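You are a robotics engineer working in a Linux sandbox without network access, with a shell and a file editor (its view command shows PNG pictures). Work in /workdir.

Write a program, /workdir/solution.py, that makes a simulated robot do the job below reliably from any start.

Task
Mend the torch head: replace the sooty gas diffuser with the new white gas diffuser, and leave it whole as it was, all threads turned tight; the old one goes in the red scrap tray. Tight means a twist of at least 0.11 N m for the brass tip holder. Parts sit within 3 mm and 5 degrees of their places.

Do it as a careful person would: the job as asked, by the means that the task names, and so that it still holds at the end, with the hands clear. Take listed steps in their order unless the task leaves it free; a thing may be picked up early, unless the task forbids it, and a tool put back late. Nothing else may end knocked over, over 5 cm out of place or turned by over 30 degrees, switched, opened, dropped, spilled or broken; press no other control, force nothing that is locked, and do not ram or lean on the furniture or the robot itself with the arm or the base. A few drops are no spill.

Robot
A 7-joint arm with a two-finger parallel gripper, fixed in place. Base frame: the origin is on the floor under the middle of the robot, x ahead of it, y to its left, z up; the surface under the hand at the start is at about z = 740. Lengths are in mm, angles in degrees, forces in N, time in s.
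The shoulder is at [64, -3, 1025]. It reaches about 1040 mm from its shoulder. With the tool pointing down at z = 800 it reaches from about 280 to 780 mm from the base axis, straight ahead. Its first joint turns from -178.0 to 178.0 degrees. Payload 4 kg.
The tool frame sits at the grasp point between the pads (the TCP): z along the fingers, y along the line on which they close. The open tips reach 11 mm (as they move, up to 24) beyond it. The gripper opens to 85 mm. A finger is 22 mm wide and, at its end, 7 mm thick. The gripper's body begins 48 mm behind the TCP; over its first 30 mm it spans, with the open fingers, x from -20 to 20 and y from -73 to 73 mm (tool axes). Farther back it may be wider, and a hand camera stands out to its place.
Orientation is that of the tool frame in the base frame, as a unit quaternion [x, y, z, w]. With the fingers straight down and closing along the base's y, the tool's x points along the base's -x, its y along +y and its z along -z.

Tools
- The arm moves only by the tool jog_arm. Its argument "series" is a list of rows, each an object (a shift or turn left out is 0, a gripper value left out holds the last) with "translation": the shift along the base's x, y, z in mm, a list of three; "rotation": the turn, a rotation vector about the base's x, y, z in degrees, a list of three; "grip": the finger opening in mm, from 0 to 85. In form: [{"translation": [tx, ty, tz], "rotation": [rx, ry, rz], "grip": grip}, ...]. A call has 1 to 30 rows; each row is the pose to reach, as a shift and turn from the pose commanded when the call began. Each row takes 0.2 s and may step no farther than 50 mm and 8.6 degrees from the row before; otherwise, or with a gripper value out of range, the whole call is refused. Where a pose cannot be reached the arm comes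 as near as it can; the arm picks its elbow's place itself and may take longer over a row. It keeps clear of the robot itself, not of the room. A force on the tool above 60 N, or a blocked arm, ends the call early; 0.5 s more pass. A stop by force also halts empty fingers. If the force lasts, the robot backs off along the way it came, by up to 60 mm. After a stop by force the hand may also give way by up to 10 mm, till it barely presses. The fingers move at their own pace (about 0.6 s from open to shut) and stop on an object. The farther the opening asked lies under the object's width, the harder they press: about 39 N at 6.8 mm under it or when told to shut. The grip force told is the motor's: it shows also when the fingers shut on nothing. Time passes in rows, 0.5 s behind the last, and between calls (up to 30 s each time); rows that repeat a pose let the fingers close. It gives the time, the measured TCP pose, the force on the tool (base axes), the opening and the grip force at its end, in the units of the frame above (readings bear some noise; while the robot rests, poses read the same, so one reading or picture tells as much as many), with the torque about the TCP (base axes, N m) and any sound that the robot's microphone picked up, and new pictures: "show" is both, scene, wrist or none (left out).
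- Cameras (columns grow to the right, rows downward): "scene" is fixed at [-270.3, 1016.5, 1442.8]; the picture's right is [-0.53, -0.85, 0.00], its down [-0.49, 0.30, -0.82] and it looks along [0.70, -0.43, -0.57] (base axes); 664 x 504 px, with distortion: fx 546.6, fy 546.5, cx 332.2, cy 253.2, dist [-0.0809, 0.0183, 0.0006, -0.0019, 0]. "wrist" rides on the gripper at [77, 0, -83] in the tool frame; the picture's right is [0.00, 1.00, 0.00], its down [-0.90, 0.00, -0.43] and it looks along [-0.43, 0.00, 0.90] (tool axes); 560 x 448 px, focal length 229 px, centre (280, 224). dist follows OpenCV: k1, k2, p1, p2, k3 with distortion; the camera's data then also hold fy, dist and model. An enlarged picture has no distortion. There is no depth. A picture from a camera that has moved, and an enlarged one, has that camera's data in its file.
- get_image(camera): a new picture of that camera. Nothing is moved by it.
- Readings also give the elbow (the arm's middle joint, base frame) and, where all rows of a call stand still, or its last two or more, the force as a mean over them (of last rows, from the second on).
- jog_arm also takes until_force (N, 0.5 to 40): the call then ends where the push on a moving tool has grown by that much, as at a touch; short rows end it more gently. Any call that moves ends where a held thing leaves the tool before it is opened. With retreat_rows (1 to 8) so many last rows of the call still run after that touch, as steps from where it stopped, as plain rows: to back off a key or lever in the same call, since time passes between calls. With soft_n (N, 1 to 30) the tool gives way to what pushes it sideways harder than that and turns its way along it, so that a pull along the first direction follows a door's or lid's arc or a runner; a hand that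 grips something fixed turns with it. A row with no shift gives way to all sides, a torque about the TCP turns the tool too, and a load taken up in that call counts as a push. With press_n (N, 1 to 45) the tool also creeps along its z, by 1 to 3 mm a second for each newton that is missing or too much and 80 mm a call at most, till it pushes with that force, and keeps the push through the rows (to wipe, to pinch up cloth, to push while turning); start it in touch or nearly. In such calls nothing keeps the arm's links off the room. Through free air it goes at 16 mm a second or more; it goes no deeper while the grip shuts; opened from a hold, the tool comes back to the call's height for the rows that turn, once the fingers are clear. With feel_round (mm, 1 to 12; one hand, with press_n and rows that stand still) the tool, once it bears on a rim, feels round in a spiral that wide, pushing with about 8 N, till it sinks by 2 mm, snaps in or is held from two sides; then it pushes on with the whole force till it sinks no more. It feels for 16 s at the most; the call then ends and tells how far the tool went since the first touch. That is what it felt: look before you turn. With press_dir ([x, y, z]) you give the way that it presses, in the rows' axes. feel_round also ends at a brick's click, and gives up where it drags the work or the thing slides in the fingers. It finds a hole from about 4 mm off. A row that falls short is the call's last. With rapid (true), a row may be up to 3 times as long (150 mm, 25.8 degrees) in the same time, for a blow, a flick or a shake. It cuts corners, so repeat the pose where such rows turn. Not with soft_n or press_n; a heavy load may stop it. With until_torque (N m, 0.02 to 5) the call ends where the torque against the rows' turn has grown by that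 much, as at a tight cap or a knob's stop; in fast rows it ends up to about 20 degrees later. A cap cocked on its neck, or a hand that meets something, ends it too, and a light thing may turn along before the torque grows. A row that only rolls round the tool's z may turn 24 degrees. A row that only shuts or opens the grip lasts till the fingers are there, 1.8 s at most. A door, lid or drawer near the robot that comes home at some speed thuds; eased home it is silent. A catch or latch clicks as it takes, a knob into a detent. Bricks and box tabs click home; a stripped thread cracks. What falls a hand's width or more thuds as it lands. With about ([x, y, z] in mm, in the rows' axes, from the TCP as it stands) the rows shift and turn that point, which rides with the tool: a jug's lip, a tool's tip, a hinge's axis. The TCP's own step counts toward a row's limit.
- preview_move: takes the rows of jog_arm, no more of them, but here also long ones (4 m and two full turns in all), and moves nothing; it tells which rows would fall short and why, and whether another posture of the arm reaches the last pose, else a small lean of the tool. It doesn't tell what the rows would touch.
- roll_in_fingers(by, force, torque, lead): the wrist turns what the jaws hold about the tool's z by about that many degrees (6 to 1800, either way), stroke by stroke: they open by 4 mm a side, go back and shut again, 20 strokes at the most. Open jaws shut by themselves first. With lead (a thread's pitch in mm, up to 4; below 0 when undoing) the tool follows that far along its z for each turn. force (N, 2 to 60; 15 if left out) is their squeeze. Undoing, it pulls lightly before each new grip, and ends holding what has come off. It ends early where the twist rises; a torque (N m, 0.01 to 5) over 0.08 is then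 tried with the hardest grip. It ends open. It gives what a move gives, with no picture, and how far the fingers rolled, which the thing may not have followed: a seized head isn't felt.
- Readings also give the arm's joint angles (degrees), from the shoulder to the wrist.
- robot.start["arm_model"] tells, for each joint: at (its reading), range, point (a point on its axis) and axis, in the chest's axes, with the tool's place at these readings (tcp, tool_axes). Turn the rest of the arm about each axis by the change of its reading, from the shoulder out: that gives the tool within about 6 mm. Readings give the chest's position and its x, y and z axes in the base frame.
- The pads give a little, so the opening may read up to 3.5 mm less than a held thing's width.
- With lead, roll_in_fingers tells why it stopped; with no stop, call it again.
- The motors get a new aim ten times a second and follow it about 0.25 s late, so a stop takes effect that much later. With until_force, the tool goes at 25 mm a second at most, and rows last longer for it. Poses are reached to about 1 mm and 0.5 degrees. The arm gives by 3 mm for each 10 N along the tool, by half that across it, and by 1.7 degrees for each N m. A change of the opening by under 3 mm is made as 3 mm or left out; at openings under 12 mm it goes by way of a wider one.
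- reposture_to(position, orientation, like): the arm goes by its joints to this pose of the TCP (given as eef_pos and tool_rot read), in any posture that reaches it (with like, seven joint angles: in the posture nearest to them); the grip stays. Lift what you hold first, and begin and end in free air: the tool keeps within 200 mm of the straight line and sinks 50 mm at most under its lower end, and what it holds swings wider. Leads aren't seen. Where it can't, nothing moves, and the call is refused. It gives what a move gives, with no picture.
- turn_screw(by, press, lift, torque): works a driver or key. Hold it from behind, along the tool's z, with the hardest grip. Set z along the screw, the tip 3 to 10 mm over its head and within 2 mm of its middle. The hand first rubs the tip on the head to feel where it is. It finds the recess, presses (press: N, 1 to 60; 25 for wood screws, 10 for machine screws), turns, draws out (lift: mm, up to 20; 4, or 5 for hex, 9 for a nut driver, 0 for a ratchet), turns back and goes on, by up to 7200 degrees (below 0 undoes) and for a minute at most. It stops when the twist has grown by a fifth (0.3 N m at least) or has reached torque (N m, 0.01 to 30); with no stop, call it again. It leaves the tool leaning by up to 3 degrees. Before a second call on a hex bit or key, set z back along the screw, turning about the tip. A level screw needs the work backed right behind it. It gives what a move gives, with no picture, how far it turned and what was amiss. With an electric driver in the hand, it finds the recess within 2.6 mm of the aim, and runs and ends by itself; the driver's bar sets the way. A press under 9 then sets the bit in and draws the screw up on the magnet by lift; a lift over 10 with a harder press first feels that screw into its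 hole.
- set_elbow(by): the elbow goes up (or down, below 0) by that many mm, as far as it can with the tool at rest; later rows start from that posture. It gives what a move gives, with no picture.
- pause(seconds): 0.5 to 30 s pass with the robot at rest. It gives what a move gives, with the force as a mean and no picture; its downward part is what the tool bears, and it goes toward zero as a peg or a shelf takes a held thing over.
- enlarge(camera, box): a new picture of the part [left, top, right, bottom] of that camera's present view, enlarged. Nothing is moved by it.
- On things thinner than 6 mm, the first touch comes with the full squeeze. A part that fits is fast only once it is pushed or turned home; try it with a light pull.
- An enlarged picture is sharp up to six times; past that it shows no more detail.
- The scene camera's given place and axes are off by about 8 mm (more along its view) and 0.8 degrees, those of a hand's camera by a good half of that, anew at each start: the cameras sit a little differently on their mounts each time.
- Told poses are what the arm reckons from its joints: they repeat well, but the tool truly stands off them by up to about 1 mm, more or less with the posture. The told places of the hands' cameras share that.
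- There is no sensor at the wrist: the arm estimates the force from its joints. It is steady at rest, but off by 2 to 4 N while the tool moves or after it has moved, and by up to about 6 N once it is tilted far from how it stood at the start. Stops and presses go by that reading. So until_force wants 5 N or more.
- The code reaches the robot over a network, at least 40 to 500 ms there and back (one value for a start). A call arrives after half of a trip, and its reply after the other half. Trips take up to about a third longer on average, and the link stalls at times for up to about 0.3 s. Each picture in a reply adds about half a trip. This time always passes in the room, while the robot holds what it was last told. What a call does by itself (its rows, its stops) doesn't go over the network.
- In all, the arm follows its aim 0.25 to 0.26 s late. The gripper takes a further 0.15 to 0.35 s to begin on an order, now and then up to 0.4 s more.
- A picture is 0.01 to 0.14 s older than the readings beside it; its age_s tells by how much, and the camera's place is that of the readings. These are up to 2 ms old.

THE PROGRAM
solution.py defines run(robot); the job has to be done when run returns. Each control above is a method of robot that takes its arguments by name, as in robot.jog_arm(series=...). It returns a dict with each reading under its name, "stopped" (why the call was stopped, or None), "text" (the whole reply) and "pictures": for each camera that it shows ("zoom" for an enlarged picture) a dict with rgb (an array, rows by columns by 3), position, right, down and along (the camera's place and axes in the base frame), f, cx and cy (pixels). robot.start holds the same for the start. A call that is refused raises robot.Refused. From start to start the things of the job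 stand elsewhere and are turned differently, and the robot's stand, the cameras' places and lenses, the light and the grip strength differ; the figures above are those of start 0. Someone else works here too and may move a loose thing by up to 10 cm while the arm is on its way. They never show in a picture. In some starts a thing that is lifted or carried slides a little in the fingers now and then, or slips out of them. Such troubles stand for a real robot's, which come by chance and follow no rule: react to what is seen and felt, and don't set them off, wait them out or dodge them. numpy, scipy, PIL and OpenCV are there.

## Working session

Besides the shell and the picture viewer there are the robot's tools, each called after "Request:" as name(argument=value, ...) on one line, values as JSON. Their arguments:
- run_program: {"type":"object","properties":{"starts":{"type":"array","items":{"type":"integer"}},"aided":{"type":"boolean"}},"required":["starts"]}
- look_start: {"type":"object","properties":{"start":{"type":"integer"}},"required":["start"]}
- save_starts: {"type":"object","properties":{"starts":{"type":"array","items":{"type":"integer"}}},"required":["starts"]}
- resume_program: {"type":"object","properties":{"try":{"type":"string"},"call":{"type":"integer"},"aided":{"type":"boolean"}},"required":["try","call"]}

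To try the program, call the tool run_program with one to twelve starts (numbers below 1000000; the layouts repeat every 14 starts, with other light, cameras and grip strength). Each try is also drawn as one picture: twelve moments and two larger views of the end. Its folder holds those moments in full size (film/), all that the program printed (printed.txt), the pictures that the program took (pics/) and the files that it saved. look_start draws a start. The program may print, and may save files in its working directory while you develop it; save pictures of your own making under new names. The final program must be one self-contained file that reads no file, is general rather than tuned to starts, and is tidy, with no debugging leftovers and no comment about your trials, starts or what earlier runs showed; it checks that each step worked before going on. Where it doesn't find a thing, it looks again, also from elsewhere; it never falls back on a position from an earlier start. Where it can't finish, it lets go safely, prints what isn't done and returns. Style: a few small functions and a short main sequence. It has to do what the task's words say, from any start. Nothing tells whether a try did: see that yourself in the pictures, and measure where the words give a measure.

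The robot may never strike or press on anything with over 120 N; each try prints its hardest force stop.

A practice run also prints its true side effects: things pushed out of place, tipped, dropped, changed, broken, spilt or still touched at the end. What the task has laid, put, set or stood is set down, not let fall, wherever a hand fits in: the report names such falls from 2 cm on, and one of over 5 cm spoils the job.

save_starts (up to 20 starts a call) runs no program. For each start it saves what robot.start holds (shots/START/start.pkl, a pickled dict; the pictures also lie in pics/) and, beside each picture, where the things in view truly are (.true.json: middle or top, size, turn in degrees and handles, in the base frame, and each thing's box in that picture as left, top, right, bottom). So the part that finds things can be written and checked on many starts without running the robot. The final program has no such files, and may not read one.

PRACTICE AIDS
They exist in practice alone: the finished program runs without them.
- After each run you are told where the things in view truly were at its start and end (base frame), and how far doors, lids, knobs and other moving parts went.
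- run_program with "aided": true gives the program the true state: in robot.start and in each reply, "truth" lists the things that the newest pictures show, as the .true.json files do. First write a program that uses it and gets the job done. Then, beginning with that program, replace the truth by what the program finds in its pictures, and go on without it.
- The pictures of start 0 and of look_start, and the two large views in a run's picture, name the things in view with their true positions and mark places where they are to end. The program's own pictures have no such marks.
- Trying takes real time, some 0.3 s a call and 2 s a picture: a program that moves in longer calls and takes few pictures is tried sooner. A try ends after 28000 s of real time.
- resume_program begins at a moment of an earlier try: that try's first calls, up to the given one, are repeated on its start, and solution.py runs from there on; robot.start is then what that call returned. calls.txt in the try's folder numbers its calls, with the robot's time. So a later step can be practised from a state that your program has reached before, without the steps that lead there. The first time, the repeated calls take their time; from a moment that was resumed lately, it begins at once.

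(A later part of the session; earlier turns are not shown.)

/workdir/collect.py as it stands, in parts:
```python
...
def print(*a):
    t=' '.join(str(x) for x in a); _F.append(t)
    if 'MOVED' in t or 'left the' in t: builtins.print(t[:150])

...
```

Request:
run_program(starts=[100,101,102,103,104,105,106,107,108,109,110,111], aided=false)

```text
start 100: the program ran to its end; ended at 526 s after 168 calls; force stops 0; side effects: none; picture: runs/035_start100/film.png
truly, at the start (base frame, mm): white gas diffuser middle [628.0, 78.0, 751.0], turned 138.0 degrees; copper gas nozzle middle [535.0, -125.0, 850.0], turned 0.0 degrees; red scrap tray top [535.0, -455.0, 743.0], turned -90.0 degrees; peg block middle [535.0, 155.0, 753.0], turned 90.0 degrees
truly, at the end (base frame, mm): brass tip holder middle [535.0, -125.0, 866.0], turned 175.0 degrees; copper gas nozzle middle [535.0, -125.0, 850.0], turned 9.0 degrees; sooty gas diffuser middle [536.0, -455.0, 755.0], turned 15.0 degrees; red scrap tray top [535.0, -455.0, 743.0], turned -90.0 degrees; peg block middle [535.0, 155.0, 753.0], turned 90.0 degrees; red scrap tray middle [535.0, -455.0, 752.0], turned -90.0 degrees
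The torch head is mended.

start 101: the program ran to its end; ended at 592 s after 172 calls; force stops 0; side effects: none; picture: runs/035_start101/film.png
truly, at the start (base frame, mm): white gas diffuser middle [504.0, 40.0, 751.0], turned -44.0 degrees; copper gas nozzle middle [585.0, 25.0, 850.0], turned 0.0 degrees; red scrap tray top [585.0, -305.0, 743.0], turned -90.0 degrees
truly, at the end (base frame, mm): brass tip holder middle [585.0, 25.0, 866.0], turned 169.0 degrees; copper gas nozzle middle [585.0, 25.0, 850.0], turned 6.0 degrees; sooty gas diffuser middle [587.0, -308.0, 755.0], turned -3.0 degrees; red scrap tray top [585.0, -305.0, 743.0], turned -90.0 degrees; peg block middle [585.0, 305.0, 753.0], turned 90.0 degrees; red scrap tray middle [585.0, -305.0, 752.0], turned -90.0 degrees
The torch head is mended.

start 102: the program ran to its end; ended at 603 s after 166 calls; force stops 0; side effects: none; picture: runs/035_start102/film.png
truly, at the start (base frame, mm): white gas diffuser middle [407.0, 469.0, 751.0], turned 160.0 degrees; copper gas nozzle middle [502.0, 396.0, 850.0], turned 45.0 degrees; red scrap tray top [735.0, 162.0, 743.0], turned -45.0 degrees
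truly, at the end (base frame, mm): brass tip holder middle [502.0, 396.0, 866.0], turned -84.0 degrees; copper gas nozzle middle [502.0, 396.0, 850.0], turned 40.0 degrees; sooty gas diffuser middle [735.0, 162.0, 755.0], turned 48.0 degrees; red scrap tray top [735.0, 162.0, 743.0], turned -45.0 degrees; peg block middle [304.0, 594.0, 753.0], turned 135.0 degrees; red scrap tray middle [735.0, 162.0, 752.0], turned -45.0 degrees
The torch head is mended.

start 103: the program ran to its end; ended at 629 s after 199 calls; force stops 0; side effects: none; picture: runs/035_start103/film.png
truly, at the start (base frame, mm): white gas diffuser middle [166.0, 713.0, 751.0], turned -148.0 degrees; copper gas nozzle middle [467.0, 502.0, 850.0], turned 45.0 degrees; red scrap tray top [700.0, 269.0, 743.0], turned -45.0 degrees; peg block middle [269.0, 700.0, 753.0], turned 135.0 degrees
truly, at the end (base frame, mm): brass tip holder middle [467.0, 502.0, 866.0], turned 16.0 degrees; copper gas nozzle middle [467.0, 502.0, 850.0], turned 41.0 degrees; sooty gas diffuser middle [703.0, 269.0, 755.0], turned 38.0 degrees; red scrap tray top [700.0, 269.0, 743.0], turned -45.0 degrees; peg block middle [269.0, 700.0, 753.0], turned 135.0 degrees; red scrap tray middle [700.0, 269.0, 752.0], turned -45.0 degrees
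The torch head is mended.

start 104: the program ran to its end; ended at 689 s after 245 calls; force stops 0; side effects: none; picture: runs/035_start104/film.png
truly, at the start (base frame, mm): white gas diffuser middle [369.0, 636.0, 751.0], turned 10.0 degrees; copper gas nozzle middle [431.0, 467.0, 850.0], turned 45.0 degrees; red scrap tray top [665.0, 233.0, 743.0], turned -45.0 degrees
truly, at the end (base frame, mm): brass tip holder middle [431.0, 467.0, 866.0], turned 24.0 degrees; copper gas nozzle middle [432.0, 467.0, 850.0], turned 43.0 degrees; sooty gas diffuser middle [667.0, 233.0, 755.0], turned 38.0 degrees; red scrap tray top [665.0, 233.0, 743.0], turned -45.0 degrees; peg block middle [233.0, 665.0, 753.0], turned 135.0 degrees; red scrap tray middle [665.0, 233.0, 752.0], turned -45.0 degrees
The torch head is mended.

start 105: the program ran to its end; ended at 596 s after 186 calls; force stops 0; side effects: none; picture: runs/035_start105/film.png
truly, at the start (base frame, mm): white gas diffuser middle [234.0, 764.0, 751.0], turned -108.0 degrees; copper gas nozzle middle [396.0, 502.0, 850.0], turned 45.0 degrees; red scrap tray top [629.0, 269.0, 743.0], turned -45.0 degrees
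truly, at the end (base frame, mm): brass tip holder middle [396.0, 502.0, 866.0], turned 25.0 degrees; copper gas nozzle middle [396.0, 502.0, 850.0], turned 40.0 degrees; sooty gas diffuser middle [631.0, 269.0, 755.0], turned 33.0 degrees; red scrap tray top [629.0, 269.0, 743.0], turned -45.0 degrees; peg block middle [198.0, 700.0, 753.0], turned 135.0 degrees; red scrap tray middle [629.0, 269.0, 752.0], turned -45.0 degrees; leaflet middle [421.0, 907.0, 873.0], turned -26.0 degrees
The torch head is mended.

start 106: the program ran to its end; ended at 616 s after 176 calls; force stops 0; side effects: none; picture: runs/035_start106/film.png
truly, at the start (base frame, mm): white gas diffuser middle [667.0, 99.0, 751.0], turned 90.0 degrees; copper gas nozzle middle [585.0, -125.0, 850.0], turned 0.0 degrees; red scrap tray top [585.0, -455.0, 743.0], turned -90.0 degrees; peg block middle [585.0, 155.0, 753.0], turned 90.0 degrees
truly, at the end (base frame, mm): brass tip holder middle [585.0, -125.0, 866.0], turned 175.0 degrees; copper gas nozzle middle [585.0, -125.0, 850.0], turned 8.0 degrees; sooty gas diffuser middle [585.0, -457.0, 755.0], turned 14.0 degrees; red scrap tray top [585.0, -455.0, 743.0], turned -90.0 degrees; peg block middle [585.0, 155.0, 753.0], turned 90.0 degrees; red scrap tray middle [585.0, -455.0, 752.0], turned -90.0 degrees
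The torch head is mended.

start 107: the program ran to its end; ended at 612 s after 184 calls; force stops 0; side effects: none; picture: runs/035_start107/film.png
truly, at the start (base frame, mm): white gas diffuser middle [149.0, 672.0, 751.0], turned -113.0 degrees; copper gas nozzle middle [431.0, 467.0, 850.0], turned 45.0 degrees; red scrap tray top [665.0, 233.0, 743.0], turned -45.0 degrees
truly, at the end (base frame, mm): brass tip holder middle [431.0, 467.0, 866.0], turned 17.0 degrees; copper gas nozzle middle [431.0, 466.0, 850.0], turned 54.0 degrees; sooty gas diffuser middle [667.0, 234.0, 755.0], turned 38.0 degrees; red scrap tray top [665.0, 233.0, 743.0], turned -45.0 degrees; peg block middle [233.0, 665.0, 753.0], turned 135.0 degrees; red scrap tray middle [665.0, 233.0, 752.0], turned -45.0 degrees
The torch head is mended.

start 108: the program ran to its end; ended at 611 s after 185 calls; force stops 0; side effects: none; picture: runs/035_start108/film.png
truly, at the start (base frame, mm): white gas diffuser middle [617.0, 343.0, 751.0], turned 101.0 degrees; copper gas nozzle middle [585.0, -75.0, 850.0], turned 0.0 degrees; red scrap tray top [585.0, -405.0, 743.0], turned -90.0 degrees
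truly, at the end (base frame, mm): brass tip holder middle [585.0, -75.0, 866.0], turned -100.0 degrees; copper gas nozzle middle [585.0, -75.0, 850.0], turned -3.0 degrees; sooty gas diffuser middle [586.0, -406.0, 755.0], turned 9.0 degrees; red scrap tray top [585.0, -405.0, 743.0], turned -90.0 degrees; peg block middle [585.0, 205.0, 753.0], turned 90.0 degrees; red scrap tray middle [585.0, -405.0, 752.0], turned -90.0 degrees
The torch head is mended.

start 109: the program ran to its end; ended at 599 s after 169 calls; force stops 0; side effects: none; picture: runs/035_start109/film.png
truly, at the start (base frame, mm): white gas diffuser middle [438.0, -31.0, 751.0], turned -105.0 degrees; copper gas nozzle middle [535.0, -75.0, 850.0], turned 0.0 degrees; red scrap tray top [535.0, -405.0, 743.0], turned -90.0 degrees
truly, at the end (base frame, mm): brass tip holder middle [535.0, -75.0, 866.0], turned 43.0 degrees; copper gas nozzle middle [535.0, -75.0, 850.0], turned 7.0 degrees; sooty gas diffuser middle [537.0, -404.0, 755.0], turned 9.0 degrees; red scrap tray top [535.0, -405.0, 743.0], turned -90.0 degrees; peg block middle [535.0, 205.0, 753.0], turned 90.0 degrees; red scrap tray middle [535.0, -405.0, 752.0], turned -90.0 degrees; leaflet middle [788.0, 239.0, 873.0], turned -102.0 degrees
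The torch head is mended.

start 110: the program ran to its end; ended at 603 s after 177 calls; force stops 0; side effects: none; picture: runs/035_start110/film.png
truly, at the start (base frame, mm): white gas diffuser middle [503.0, 129.0, 751.0], turned 41.0 degrees; brass tip holder middle [535.0, 25.0, 866.0], turned 0.0 degrees; copper gas nozzle middle [535.0, 25.0, 850.0], turned 0.0 degrees; red scrap tray top [535.0, -305.0, 743.0], turned -90.0 degrees; peg block middle [535.0, 305.0, 753.0], turned 90.0 degrees
truly, at the end (base frame, mm): brass tip holder middle [535.0, 25.0, 866.0], turned 157.0 degrees; copper gas nozzle middle [535.0, 25.0, 850.0], turned -7.0 degrees; sooty gas diffuser middle [538.0, -300.0, 755.0], turned -4.0 degrees; red scrap tray top [535.0, -305.0, 743.0], turned -90.0 degrees; peg block middle [535.0, 305.0, 753.0], turned 90.0 degrees; red scrap tray middle [535.0, -305.0, 752.0], turned -90.0 degrees
The torch head is mended.

start 111: the program ran to its end; ended at 573 s after 168 calls; force stops 0; side effects: none; picture: runs/035_start111/film.png
truly, at the start (base frame, mm): white gas diffuser middle [342.0, 488.0, 751.0], turned 40.0 degrees; copper gas nozzle middle [431.0, 467.0, 850.0], turned 45.0 degrees; red scrap tray top [665.0, 233.0, 743.0], turned -45.0 degrees
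truly, at the end (base frame, mm): brass tip holder middle [431.0, 467.0, 866.0], turned 18.0 degrees; copper gas nozzle middle [431.0, 467.0, 850.0], turned 39.0 degrees; sooty gas diffuser middle [666.0, 235.0, 755.0], turned 37.0 degrees; red scrap tray top [665.0, 233.0, 743.0], turned -45.0 degrees; peg block middle [233.0, 665.0, 753.0], turned 135.0 degrees; red scrap tray middle [665.0, 233.0, 752.0], turned -45.0 degrees; leaflet middle [434.0, 871.0, 873.0], turned -48.0 degrees
The torch head is mended.
```

```bash
cd /workdir && ls runs/035_start104 && head -c 1500 runs/035_start104/calls.txt && echo && for s in 100 101 102 103 104 105 106 107 108 109 110 111; do echo "== $s: $(grep -c . runs/035_start$s/calls.txt) calls; pauses $(grep -c pause runs/035_start$s/calls.txt); rolls $(grep -c roll_in runs/035_start$s/calls.txt); left $(grep -c 'left the tool' runs/035_start$s/calls.txt); thud $(grep -ci 'thud' runs/035_start$s/calls.txt)"; done
```

```text
calls.txt
film
film.png
pics
printed.txt
solution.py
1 0.1 s get_image
2 1.0 s jog_arm
3 8.9 s reposture_to
4 11.7 s jog_arm
5 11.7 s get_image
6 11.9 s enlarge
7 13.4 s jog_arm
8 13.5 s enlarge
9 17.9 s jog_arm
10 18.0 s enlarge
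11 20.2 s jog_arm
12 20.3 s enlarge
13 22.8 s jog_arm
14 22.9 s enlarge
15 25.8 s jog_arm
16 26.0 s enlarge
17 28.1 s jog_arm
18 28.2 s enlarge
19 32.0 s jog_arm
20 32.0 s enlarge
21 34.5 s jog_arm
22 34.6 s enlarge
23 35.2 s get_image
24 36.1 s jog_arm
25 40.9 s jog_arm
26 41.0 s get_image
27 41.1 s get_image
28 44.3 s jog_arm
29 44.4 s get_image
30 44.6 s enlarge
31 47.1 s jog_arm
32 47.1 s get_image
33 50.2 s jog_arm
34 50.3 s enlarge
35 53.3 s jog_arm
36 53.4 s enlarge
37 55.9 s jog_arm
38 56.8 s jog_arm
39 60.3 s jog_arm
40 61.5 s jog_arm
41 63.1 s jog_arm
42 64.8 s jog_arm
43 66.4 s jog_arm
44 73.1 s jog_arm
45 75.5 s jog_arm
46 76.5 s jog_arm
47 78.7 s jog_arm
48 80.2 s jog_arm
49 80.3 s get_image
50 80.5 s enlarge
51 85.1 s jog_arm
52 85.2 s enlarge
53 88.2 s jog_arm
54 88.3 s enlarge
55 90.3 s jog_arm
56 91.3 s jog_arm
57 94.3 s jog_arm
58 170.2 s roll_in_fingers
59 236.1 s roll_in_fingers
60 236.9 s jog_arm
61 238.2 s jog_arm
62 239.1 s jog_arm
63 244.1 s jog_arm
64 245.9 s jog_arm
65 251.2 s jog_arm
66 253.6 s jog_arm
67 254.8 s jog_arm
68 256.7 s jog_arm
69 258.3 s jog_arm
70 258.4 s get_image
71 258.6 s enlarge
72 262.8 s jog_arm
73 262.8 s enlarge
74 265.9 s jog_arm
75 266.0 s enlarge
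76 268.2 s jog_arm
77 269.4 s jog_arm
78 271.9 s jog_arm
79 273.1 s jog_arm
80 274.7 s jog_arm
81 275.7 s
== 100: 168 calls; pauses 0; rolls 6; left 0; thud 0
== 101: 172 calls; pauses 0; rolls 6; left 0; thud 0
== 102: 166 calls; pauses 0; rolls 6; left 0; thud 0
== 103: 199 calls; pauses 1; rolls 6; left 0; thud 0
== 104: 245 calls; pauses 1; rolls 6; left 0; thud 0
== 105: 186 calls; pauses 0; rolls 6; left 0; thud 0
== 106: 176 calls; pauses 0; rolls 6; left 0; thud 0
== 107: 184 calls; pauses 0; rolls 6; left 0; thud 0
== 108: 185 calls; pauses 1; rolls 7; left 0; thud 0
== 109: 169 calls; pauses 0; rolls 6; left 0; thud 0
== 110: 177 calls; pauses 0; rolls 6; left 0; thud 0
== 111: 168 calls; pauses 0; rolls 6; left 0; thud 0
```

View /workdir/runs/035_start104/film.png

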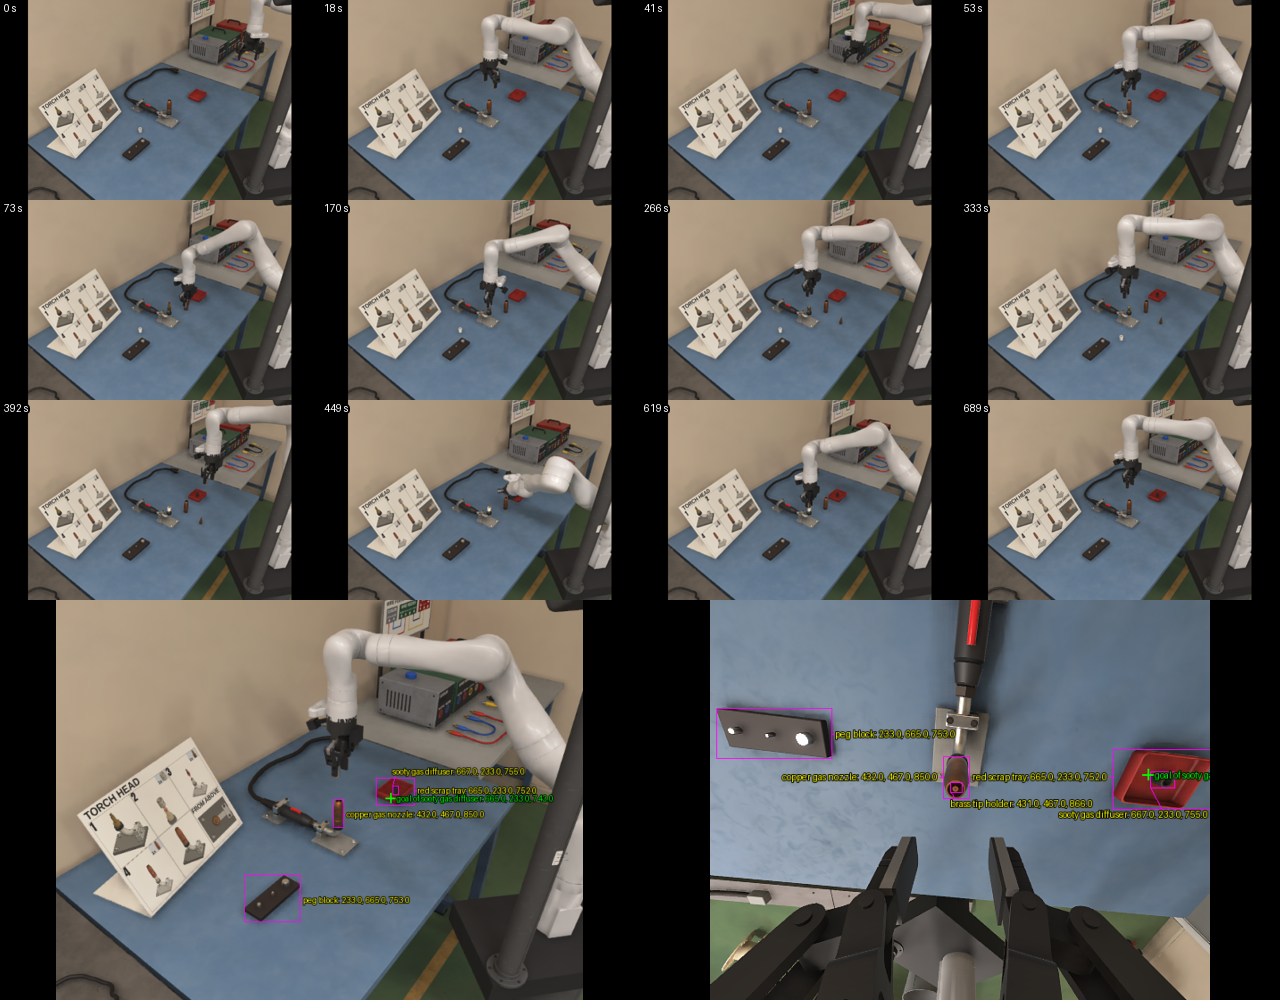

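```bash
cd /workdir && for s in 103 104 108; do echo "== $s"; grep -n "pause\|roll_in\|reposture" runs/035_start$s/calls.txt | cut -d: -f2; done; echo; for s in 105 107 110 106; do echo "== $s"; grep "roll_in\|reposture" runs/035_start$s/calls.txt | tr '\n' ';'; echo; done; ls runs/035_start108/pics | tr '\n' ' ' | sed 's/[0-9]*_[a-z]*.json//g'
```

```text
== 103
42 68.6 s pause
68 192.9 s roll_in_fingers
69 258.9 s roll_in_fingers
160 432.4 s roll_in_fingers
162 504.6 s roll_in_fingers
163 552.5 s roll_in_fingers
164 564.0 s roll_in_fingers
== 104
3 8.9 s reposture_to
58 170.2 s roll_in_fingers
59 236.1 s roll_in_fingers
161 413.8 s pause
207 498.7 s roll_in_fingers
209 571.0 s roll_in_fingers
210 618.6 s roll_in_fingers
211 629.9 s roll_in_fingers
== 108
57 167.0 s roll_in_fingers
58 217.1 s roll_in_fingers
64 226.1 s pause
72 287.1 s roll_in_fingers
146 423.6 s roll_in_fingers
148 497.8 s roll_in_fingers
149 536.2 s roll_in_fingers
150 547.5 s roll_in_fingers

== 105
56 166.6 s roll_in_fingers;57 232.5 s roll_in_fingers;148 401.7 s roll_in_fingers;150 474.5 s roll_in_fingers;151 522.4 s roll_in_fingers;152 533.9 s roll_in_fingers;
== 107
56 172.4 s roll_in_fingers;57 238.8 s roll_in_fingers;146 414.8 s roll_in_fingers;148 475.3 s roll_in_fingers;149 536.5 s roll_in_fingers;150 547.8 s roll_in_fingers;
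== 110
3 10.2 s reposture_to;58 188.8 s roll_in_fingers;59 238.6 s roll_in_fingers;138 404.9 s roll_in_fingers;140 466.3 s roll_in_fingers;141 518.1 s roll_in_fingers;142 529.5 s roll_in_fingers;
== 106
65 204.2 s roll_in_fingers;66 254.4 s roll_in_fingers;136 412.9 s roll_in_fingers;138 486.6 s roll_in_fingers;139 525.7 s roll_in_fingers;140 537.5 s roll_in_fingers;
 000_scene.png  000_wrist.png  001_scene.png  005_wrist.png  006_zoom.png  008_zoom.png  011_zoom.png  013_zoom.png  016_zoom.png  018_zoom.png  021_zoom.png  023_zoom.png  026_zoom.png  027_scene.png  031_wrist.png  032_scene.png  034_wrist.png  035_zoom.png  038_wrist.png  040_zoom.png  043_zoom.png  060_wrist.png  061_zoom.png  064_zoom.png  066_zoom.png  083_zoom.png  085_zoom.png  103_wrist.png  104_zoom.png  106_zoom.png  108_zoom.png  117_wrist.png  119_wrist.png  126_wrist.png  127_zoom.png  128_zoom.png  130_wrist.png  131_zoom.png  136_zoom.png  149_zoom.png  151_zoom.png  153_wrist.png  154_zoom.png  158_zoom.png  181_zoom.png  183_zoom.png  185_wrist.png  186_zoom.png  191_zoom.png  211_zoom.png  213_zoom.png 
```

View /workdir/runs/035_start108/film.png

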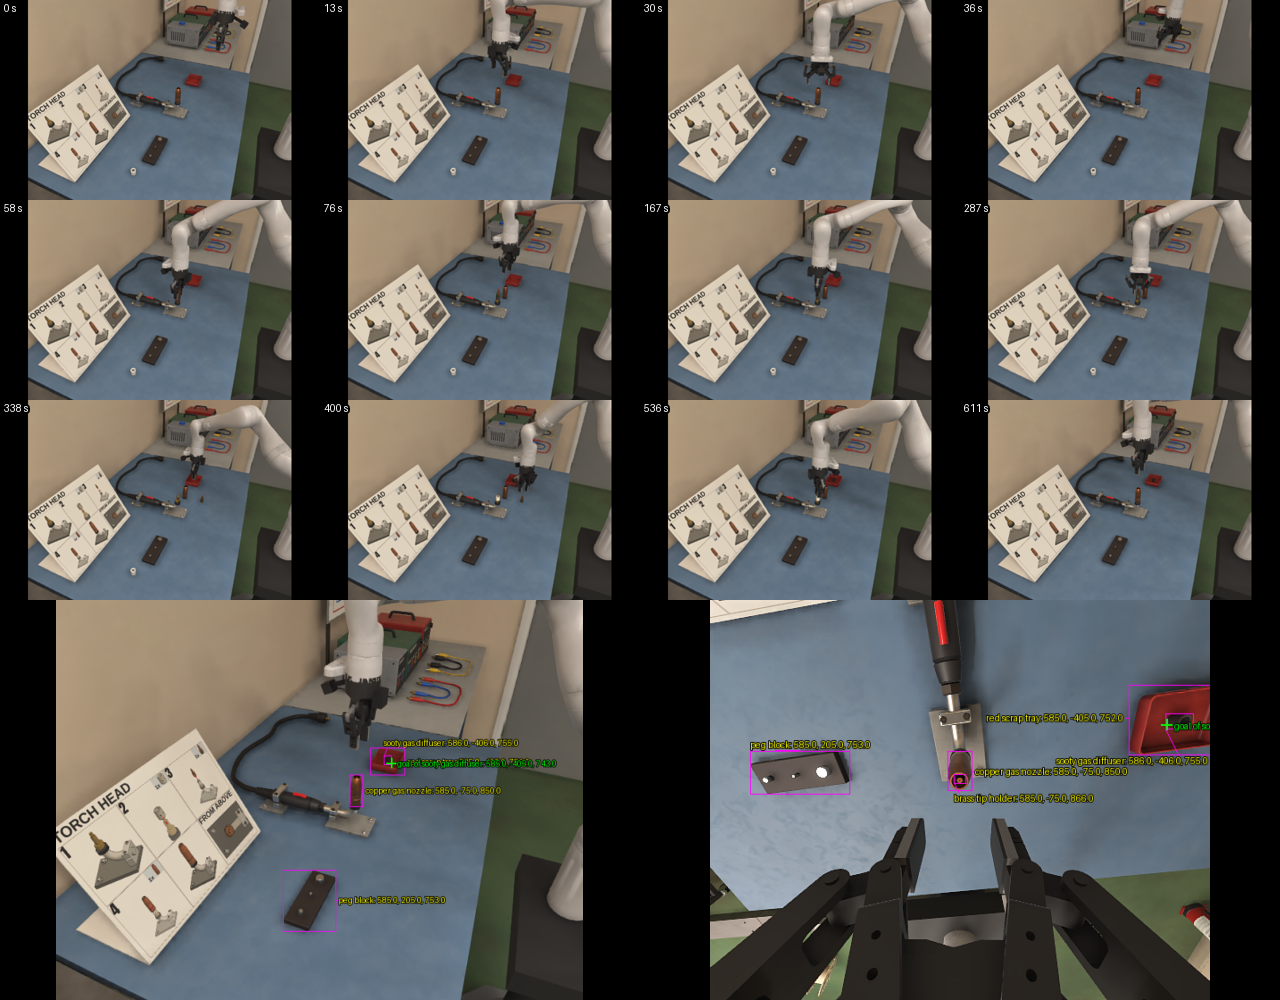

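View /workdir/runs/035_start103/film.png

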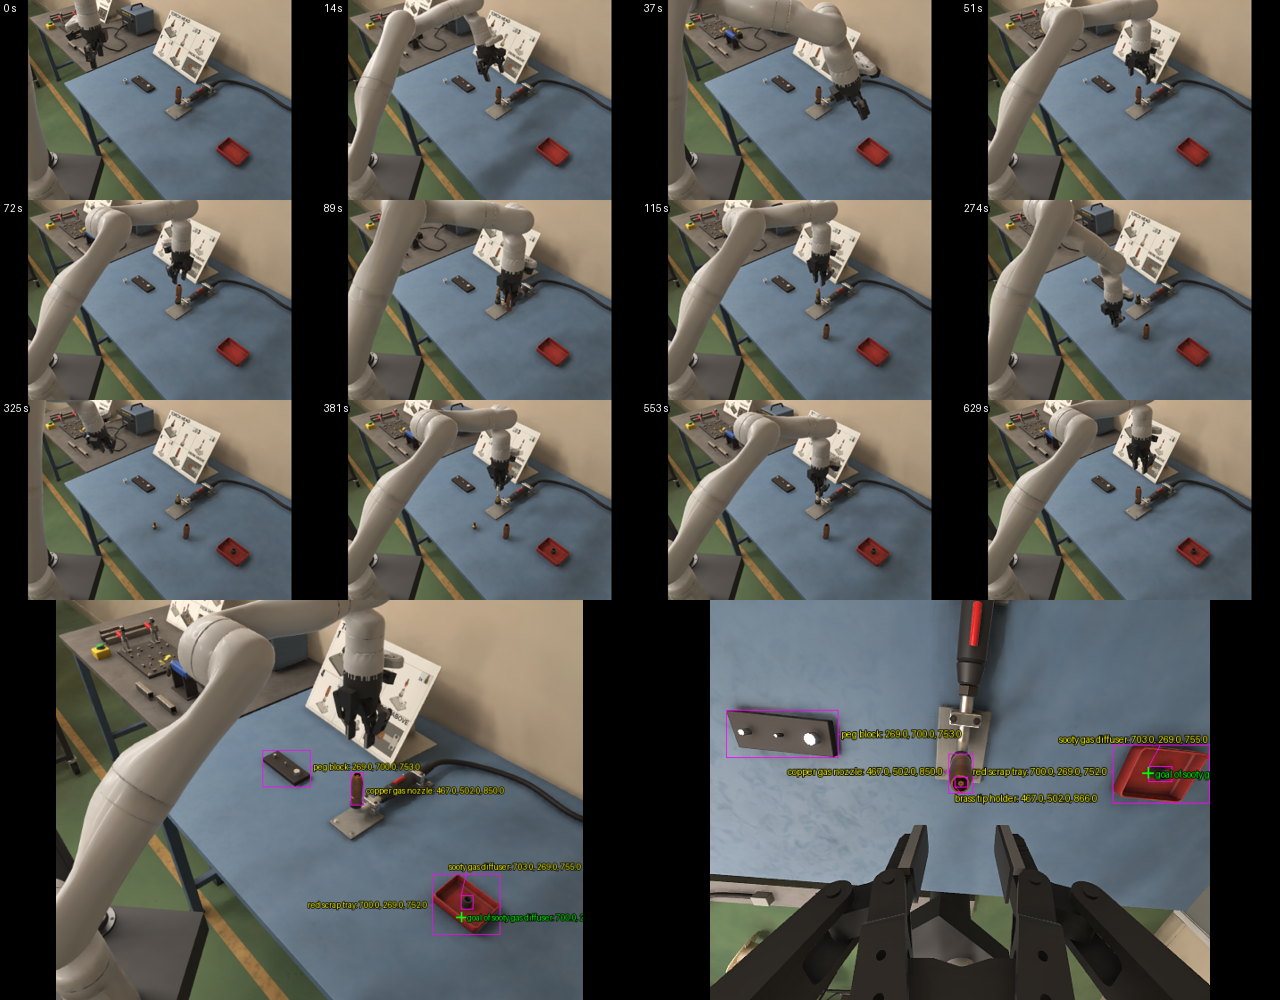

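```bash
cd /workdir && cat > chk.py <<'EOF'
import sys,glob,cv2,numpy as np
run=sys.argv[1]
tiles=[]
for d in sorted(glob.glob(f'runs/{run}_start*')):
    calls=[l.split() for l in open(d+'/calls.txt') if l.strip()]
    last=max(i for i,c in enumerate(calls) if c[3]=='roll_in_fingers')
    n=sum(c[3]=='enlarge' for c in calls[:last])
    z=sorted(glob.glob(d+'/pics/*_zoom.png'))
    tot=sum(c[3]=='enlarge' for c in calls)
    assert tot==len(z),(d,tot,len(z))
    a=cv2.imread(z[n+1]); b=cv2.imread(z[-1])
    t=np.vstack([cv2.resize(x,(250,200)) for x in (a,b)])
    cv2.putText(t,d.split('start')[1],(4,18),0,0.6,(0,255,255),2)
    tiles.append(t)
    print(d, 'pauses', [c[1] for c in calls if c[3]=='pause'], 'calls', len(calls))
while len(tiles)%6: tiles.append(tiles[0]*0)
cv2.imwrite(f'v/chk_{run}.png',np.vstack([np.hstack(tiles[i:i+6]) for i in range(0,len(tiles),6)]))
EOF
python3 chk.py 035
```

```text
runs/035_start100 pauses [] calls 168
runs/035_start101 pauses [] calls 172
runs/035_start102 pauses [] calls 166
runs/035_start103 pauses ['68.6'] calls 199
runs/035_start104 pauses ['413.8'] calls 245
runs/035_start105 pauses [] calls 186
runs/035_start106 pauses [] calls 176
runs/035_start107 pauses [] calls 184
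runs/035_start108 pauses ['226.1'] calls 185
runs/035_start109 pauses [] calls 169
runs/035_start110 pauses [] calls 177
runs/035_start111 pauses [] calls 168
```

View /workdir/v/chk_035.png

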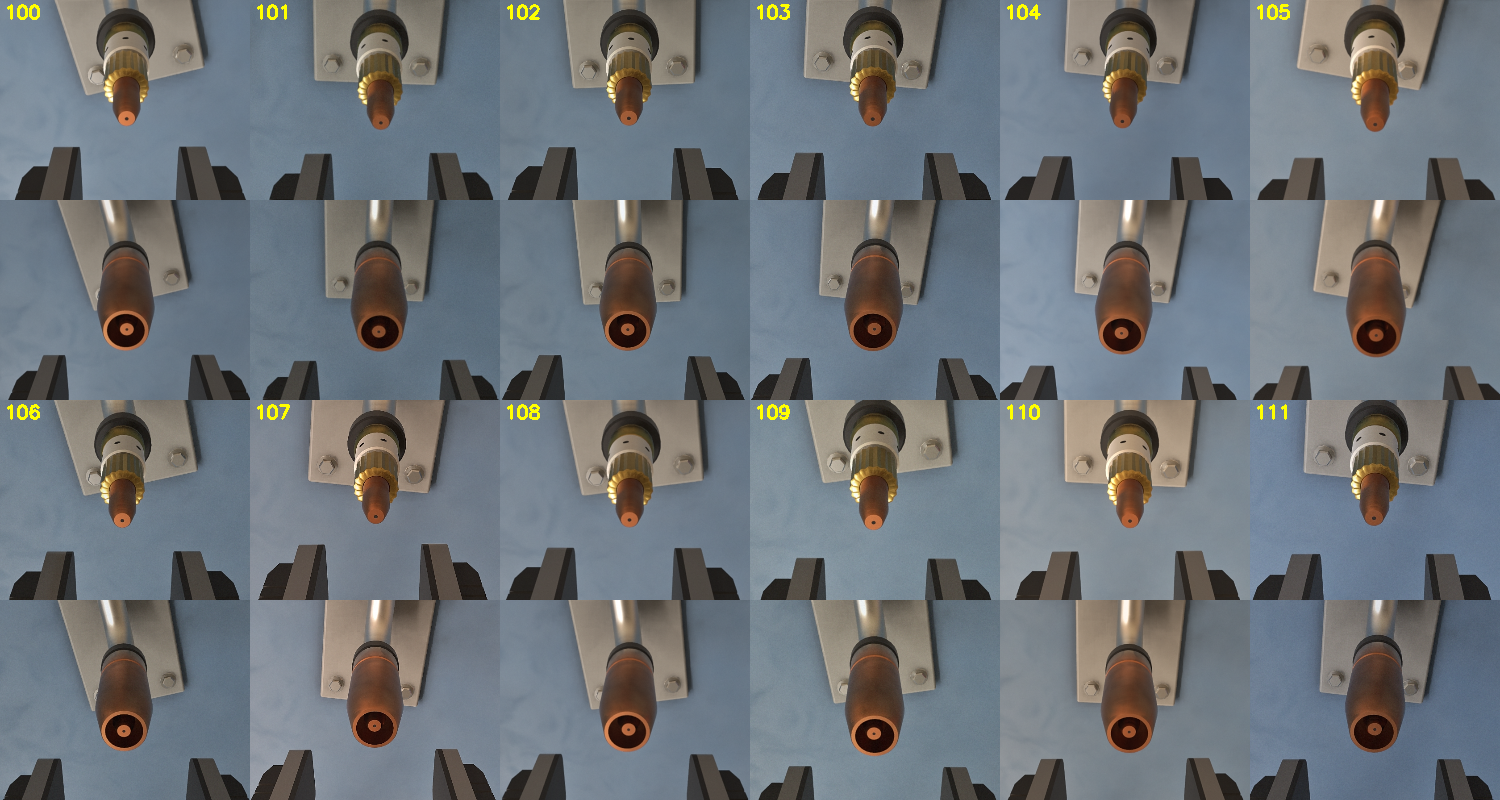

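Request:
run_program(starts=[112,113,114,115,116,117,118,119,120,121,122,123], aided=false)

```text
start 112: the program ran to its end; ended at 663 s after 194 calls; force stops 0; side effects: none; picture: runs/036_start112/film.png
truly, at the start (base frame, mm): white gas diffuser middle [317.0, 655.0, 751.0], turned 110.0 degrees; copper gas nozzle middle [431.0, 467.0, 850.0], turned 45.0 degrees; red scrap tray top [665.0, 233.0, 743.0], turned -45.0 degrees
truly, at the end (base frame, mm): brass tip holder middle [431.0, 467.0, 866.0], turned 21.0 degrees; copper gas nozzle middle [432.0, 466.0, 850.0], turned 39.0 degrees; sooty gas diffuser middle [665.0, 234.0, 755.0], turned 38.0 degrees; red scrap tray top [665.0, 233.0, 743.0], turned -45.0 degrees; peg block middle [233.0, 665.0, 753.0], turned 135.0 degrees; red scrap tray middle [665.0, 233.0, 752.0], turned -45.0 degrees
The torch head is mended.

start 113: the program ran to its end; ended at 562 s after 170 calls; force stops 0; side effects: none; picture: runs/036_start113/film.png
truly, at the start (base frame, mm): white gas diffuser middle [366.0, 445.0, 751.0], turned -120.0 degrees; brass tip holder middle [431.0, 467.0, 866.0], turned 45.0 degrees; copper gas nozzle middle [431.0, 467.0, 850.0], turned 45.0 degrees; red scrap tray top [665.0, 233.0, 743.0], turned -45.0 degrees; red scrap tray middle [665.0, 233.0, 752.0], turned -45.0 degrees
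truly, at the end (base frame, mm): brass tip holder middle [431.0, 467.0, 866.0], turned 18.0 degrees; copper gas nozzle middle [432.0, 467.0, 850.0], turned 38.0 degrees; sooty gas diffuser middle [666.0, 234.0, 755.0], turned 38.0 degrees; red scrap tray top [665.0, 233.0, 743.0], turned -45.0 degrees; peg block middle [233.0, 665.0, 753.0], turned 135.0 degrees; red scrap tray middle [665.0, 233.0, 752.0], turned -45.0 degrees
The torch head is mended.

start 114: the program ran to its end; ended at 533 s after 168 calls; force stops 0; side effects: none; picture: runs/036_start114/film.png
truly, at the start (base frame, mm): white gas diffuser middle [628.0, 78.0, 751.0], turned 138.0 degrees; copper gas nozzle middle [535.0, -125.0, 850.0], turned 0.0 degrees; red scrap tray top [535.0, -455.0, 743.0], turned -90.0 degrees
truly, at the end (base frame, mm): brass tip holder middle [535.0, -125.0, 866.0], turned 155.0 degrees; copper gas nozzle middle [535.0, -125.0, 850.0], turned -10.0 degrees; sooty gas diffuser middle [536.0, -457.0, 755.0], turned 15.0 degrees; red scrap tray top [535.0, -455.0, 743.0], turned -90.0 degrees; peg block middle [535.0, 155.0, 753.0], turned 90.0 degrees; red scrap tray middle [535.0, -455.0, 752.0], turned -90.0 degrees
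The torch head is mended.

start 115: the program ran to its end; ended at 604 s after 205 calls; force stops 0; side effects: none; picture: runs/036_start115/film.png
truly, at the start (base frame, mm): white gas diffuser middle [504.0, 40.0, 751.0], turned -44.0 degrees; copper gas nozzle middle [585.0, 25.0, 850.0], turned 0.0 degrees; red scrap tray top [585.0, -305.0, 743.0], turned -90.0 degrees; peg block middle [585.0, 305.0, 753.0], turned 90.0 degrees
truly, at the end (base frame, mm): brass tip holder middle [585.0, 25.0, 866.0], turned 148.0 degrees; copper gas nozzle middle [585.0, 26.0, 850.0], turned -10.0 degrees; sooty gas diffuser middle [587.0, -301.0, 755.0], turned -3.0 degrees; red scrap tray top [585.0, -305.0, 743.0], turned -90.0 degrees; peg block middle [585.0, 305.0, 753.0], turned 90.0 degrees; red scrap tray middle [585.0, -305.0, 752.0], turned -90.0 degrees
The torch head is mended.

start 116: the program ran to its end; ended at 636 s after 167 calls; force stops 0; side effects: none; picture: runs/036_start116/film.png
truly, at the start (base frame, mm): white gas diffuser middle [407.0, 469.0, 751.0], turned 160.0 degrees; copper gas nozzle middle [502.0, 396.0, 850.0], turned 45.0 degrees; red scrap tray top [735.0, 162.0, 743.0], turned -45.0 degrees
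truly, at the end (base frame, mm): brass tip holder middle [502.0, 396.0, 866.0], turned 22.0 degrees; copper gas nozzle middle [502.0, 396.0, 850.0], turned 33.0 degrees; sooty gas diffuser middle [736.0, 161.0, 755.0], turned 60.0 degrees; red scrap tray top [735.0, 162.0, 743.0], turned -45.0 degrees; peg block middle [304.0, 594.0, 753.0], turned 135.0 degrees; red scrap tray middle [735.0, 162.0, 752.0], turned -45.0 degrees
The torch head is mended.

start 117: the program ran to its end; ended at 576 s after 182 calls; force stops 0; side effects: none; picture: runs/036_start117/film.png
truly, at the start (base frame, mm): white gas diffuser middle [166.0, 713.0, 751.0], turned -148.0 degrees; copper gas nozzle middle [467.0, 502.0, 850.0], turned 45.0 degrees; red scrap tray top [700.0, 269.0, 743.0], turned -45.0 degrees
truly, at the end (base frame, mm): brass tip holder middle [467.0, 502.0, 866.0], turned 108.0 degrees; copper gas nozzle middle [467.0, 502.0, 850.0], turned 39.0 degrees; sooty gas diffuser middle [703.0, 271.0, 755.0], turned 39.0 degrees; red scrap tray top [700.0, 269.0, 743.0], turned -45.0 degrees; peg block middle [269.0, 700.0, 753.0], turned 135.0 degrees; red scrap tray middle [700.0, 269.0, 752.0], turned -45.0 degrees
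The torch head is mended.

start 118: the program ran to its end; ended at 595 s after 186 calls; force stops 0; side effects: none; picture: runs/036_start118/film.png
truly, at the start (base frame, mm): white gas diffuser middle [369.0, 636.0, 751.0], turned 10.0 degrees; copper gas nozzle middle [431.0, 467.0, 850.0], turned 45.0 degrees; red scrap tray top [665.0, 233.0, 743.0], turned -45.0 degrees
truly, at the end (base frame, mm): brass tip holder middle [431.0, 467.0, 866.0], turned 18.0 degrees; copper gas nozzle middle [431.0, 467.0, 850.0], turned 39.0 degrees; sooty gas diffuser middle [664.0, 234.0, 755.0], turned 38.0 degrees; red scrap tray top [665.0, 233.0, 743.0], turned -45.0 degrees; peg block middle [233.0, 665.0, 753.0], turned 135.0 degrees; red scrap tray middle [665.0, 233.0, 752.0], turned -45.0 degrees
The torch head is mended.

start 119: the program ran to its end; ended at 624 s after 186 calls; force stops 0; side effects: none; picture: runs/036_start119/film.png
truly, at the start (base frame, mm): white gas diffuser middle [234.0, 764.0, 751.0], turned -108.0 degrees; copper gas nozzle middle [396.0, 502.0, 850.0], turned 45.0 degrees; red scrap tray top [629.0, 269.0, 743.0], turned -45.0 degrees
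truly, at the end (base frame, mm): brass tip holder middle [396.0, 502.0, 866.0], turned 26.0 degrees; copper gas nozzle middle [396.0, 502.0, 850.0], turned 40.0 degrees; sooty gas diffuser middle [631.0, 269.0, 755.0], turned 34.0 degrees; red scrap tray top [629.0, 269.0, 743.0], turned -45.0 degrees; peg block middle [198.0, 700.0, 753.0], turned 135.0 degrees; red scrap tray middle [629.0, 269.0, 752.0], turned -45.0 degrees; leaflet middle [422.0, 907.0, 873.0], turned -26.0 degrees
The torch head is mended.

start 120: the program ran to its end; ended at 558 s after 168 calls; force stops 0; side effects: none; picture: runs/036_start120/film.png
truly, at the start (base frame, mm): white gas diffuser middle [667.0, 99.0, 751.0], turned 90.0 degrees; copper gas nozzle middle [585.0, -125.0, 850.0], turned 0.0 degrees; red scrap tray top [585.0, -455.0, 743.0], turned -90.0 degrees
truly, at the end (base frame, mm): brass tip holder middle [585.0, -125.0, 866.0], turned 174.0 degrees; copper gas nozzle middle [585.0, -125.0, 850.0], turned 5.0 degrees; sooty gas diffuser middle [586.0, -456.0, 755.0], turned 13.0 degrees; red scrap tray top [585.0, -455.0, 743.0], turned -90.0 degrees; peg block middle [585.0, 155.0, 753.0], turned 90.0 degrees; red scrap tray middle [585.0, -455.0, 752.0], turned -90.0 degrees
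The torch head is mended.

start 121: the program ran to its end; ended at 574 s after 181 calls; force stops 0; side effects: none; picture: runs/036_start121/film.png
truly, at the start (base frame, mm): white gas diffuser middle [149.0, 672.0, 751.0], turned -113.0 degrees; copper gas nozzle middle [431.0, 467.0, 850.0], turned 45.0 degrees; red scrap tray top [665.0, 233.0, 743.0], turned -45.0 degrees
truly, at the end (base frame, mm): brass tip holder middle [431.0, 467.0, 866.0], turned 17.0 degrees; copper gas nozzle middle [432.0, 467.0, 850.0], turned 56.0 degrees; sooty gas diffuser middle [667.0, 233.0, 755.0], turned 34.0 degrees; red scrap tray top [665.0, 233.0, 743.0], turned -45.0 degrees; peg block middle [233.0, 665.0, 753.0], turned 135.0 degrees; red scrap tray middle [665.0, 233.0, 752.0], turned -45.0 degrees
The torch head is mended.

start 122: the program ran to its end; ended at 541 s after 170 calls; force stops 0; side effects: none; picture: runs/036_start122/film.png
truly, at the start (base frame, mm): white gas diffuser middle [617.0, 343.0, 751.0], turned 101.0 degrees; copper gas nozzle middle [585.0, -75.0, 850.0], turned 0.0 degrees; red scrap tray top [585.0, -405.0, 743.0], turned -90.0 degrees; peg block middle [585.0, 205.0, 753.0], turned 90.0 degrees
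truly, at the end (base frame, mm): brass tip holder middle [585.0, -75.0, 866.0], turned 179.0 degrees; copper gas nozzle middle [585.0, -75.0, 850.0], turned 10.0 degrees; sooty gas diffuser middle [586.0, -407.0, 755.0], turned 9.0 degrees; red scrap tray top [585.0, -405.0, 743.0], turned -90.0 degrees; peg block middle [585.0, 205.0, 753.0], turned 90.0 degrees; red scrap tray middle [585.0, -405.0, 752.0], turned -90.0 degrees
The torch head is mended.

start 123: the program ran to its end; ended at 588 s after 169 calls; force stops 0; side effects: none; picture: runs/036_start123/film.png
truly, at the start (base frame, mm): white gas diffuser middle [438.0, -31.0, 751.0], turned -105.0 degrees; copper gas nozzle middle [535.0, -75.0, 850.0], turned 0.0 degrees; red scrap tray top [535.0, -405.0, 743.0], turned -90.0 degrees
truly, at the end (base frame, mm): brass tip holder middle [535.0, -75.0, 866.0], turned 76.0 degrees; copper gas nozzle middle [535.0, -75.0, 850.0], turned 9.0 degrees; sooty gas diffuser middle [535.0, -406.0, 755.0], turned 8.0 degrees; red scrap tray top [535.0, -405.0, 743.0], turned -90.0 degrees; peg block middle [535.0, 205.0, 753.0], turned 90.0 degrees; red scrap tray middle [535.0, -405.0, 752.0], turned -90.0 degrees; leaflet middle [788.0, 239.0, 873.0], turned -102.0 degrees
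The torch head is mended.
```

```bash
cd /workdir && python3 chk.py 036 && cmp solution.py runs/036_start123/solution.py && cmp solution.py runs/035_start100/solution.py && echo same
```

```text
runs/036_start112 pauses [] calls 194
runs/036_start113 pauses [] calls 170
runs/036_start114 pauses [] calls 168
runs/036_start115 pauses ['340.0', '368.6'] calls 205
runs/036_start116 pauses [] calls 167
runs/036_start117 pauses ['242.3'] calls 182
runs/036_start118 pauses [] calls 186
runs/036_start119 pauses [] calls 186
runs/036_start120 pauses [] calls 168
runs/036_start121 pauses [] calls 181
runs/036_start122 pauses [] calls 170
runs/036_start123 pauses [] calls 169
same
```

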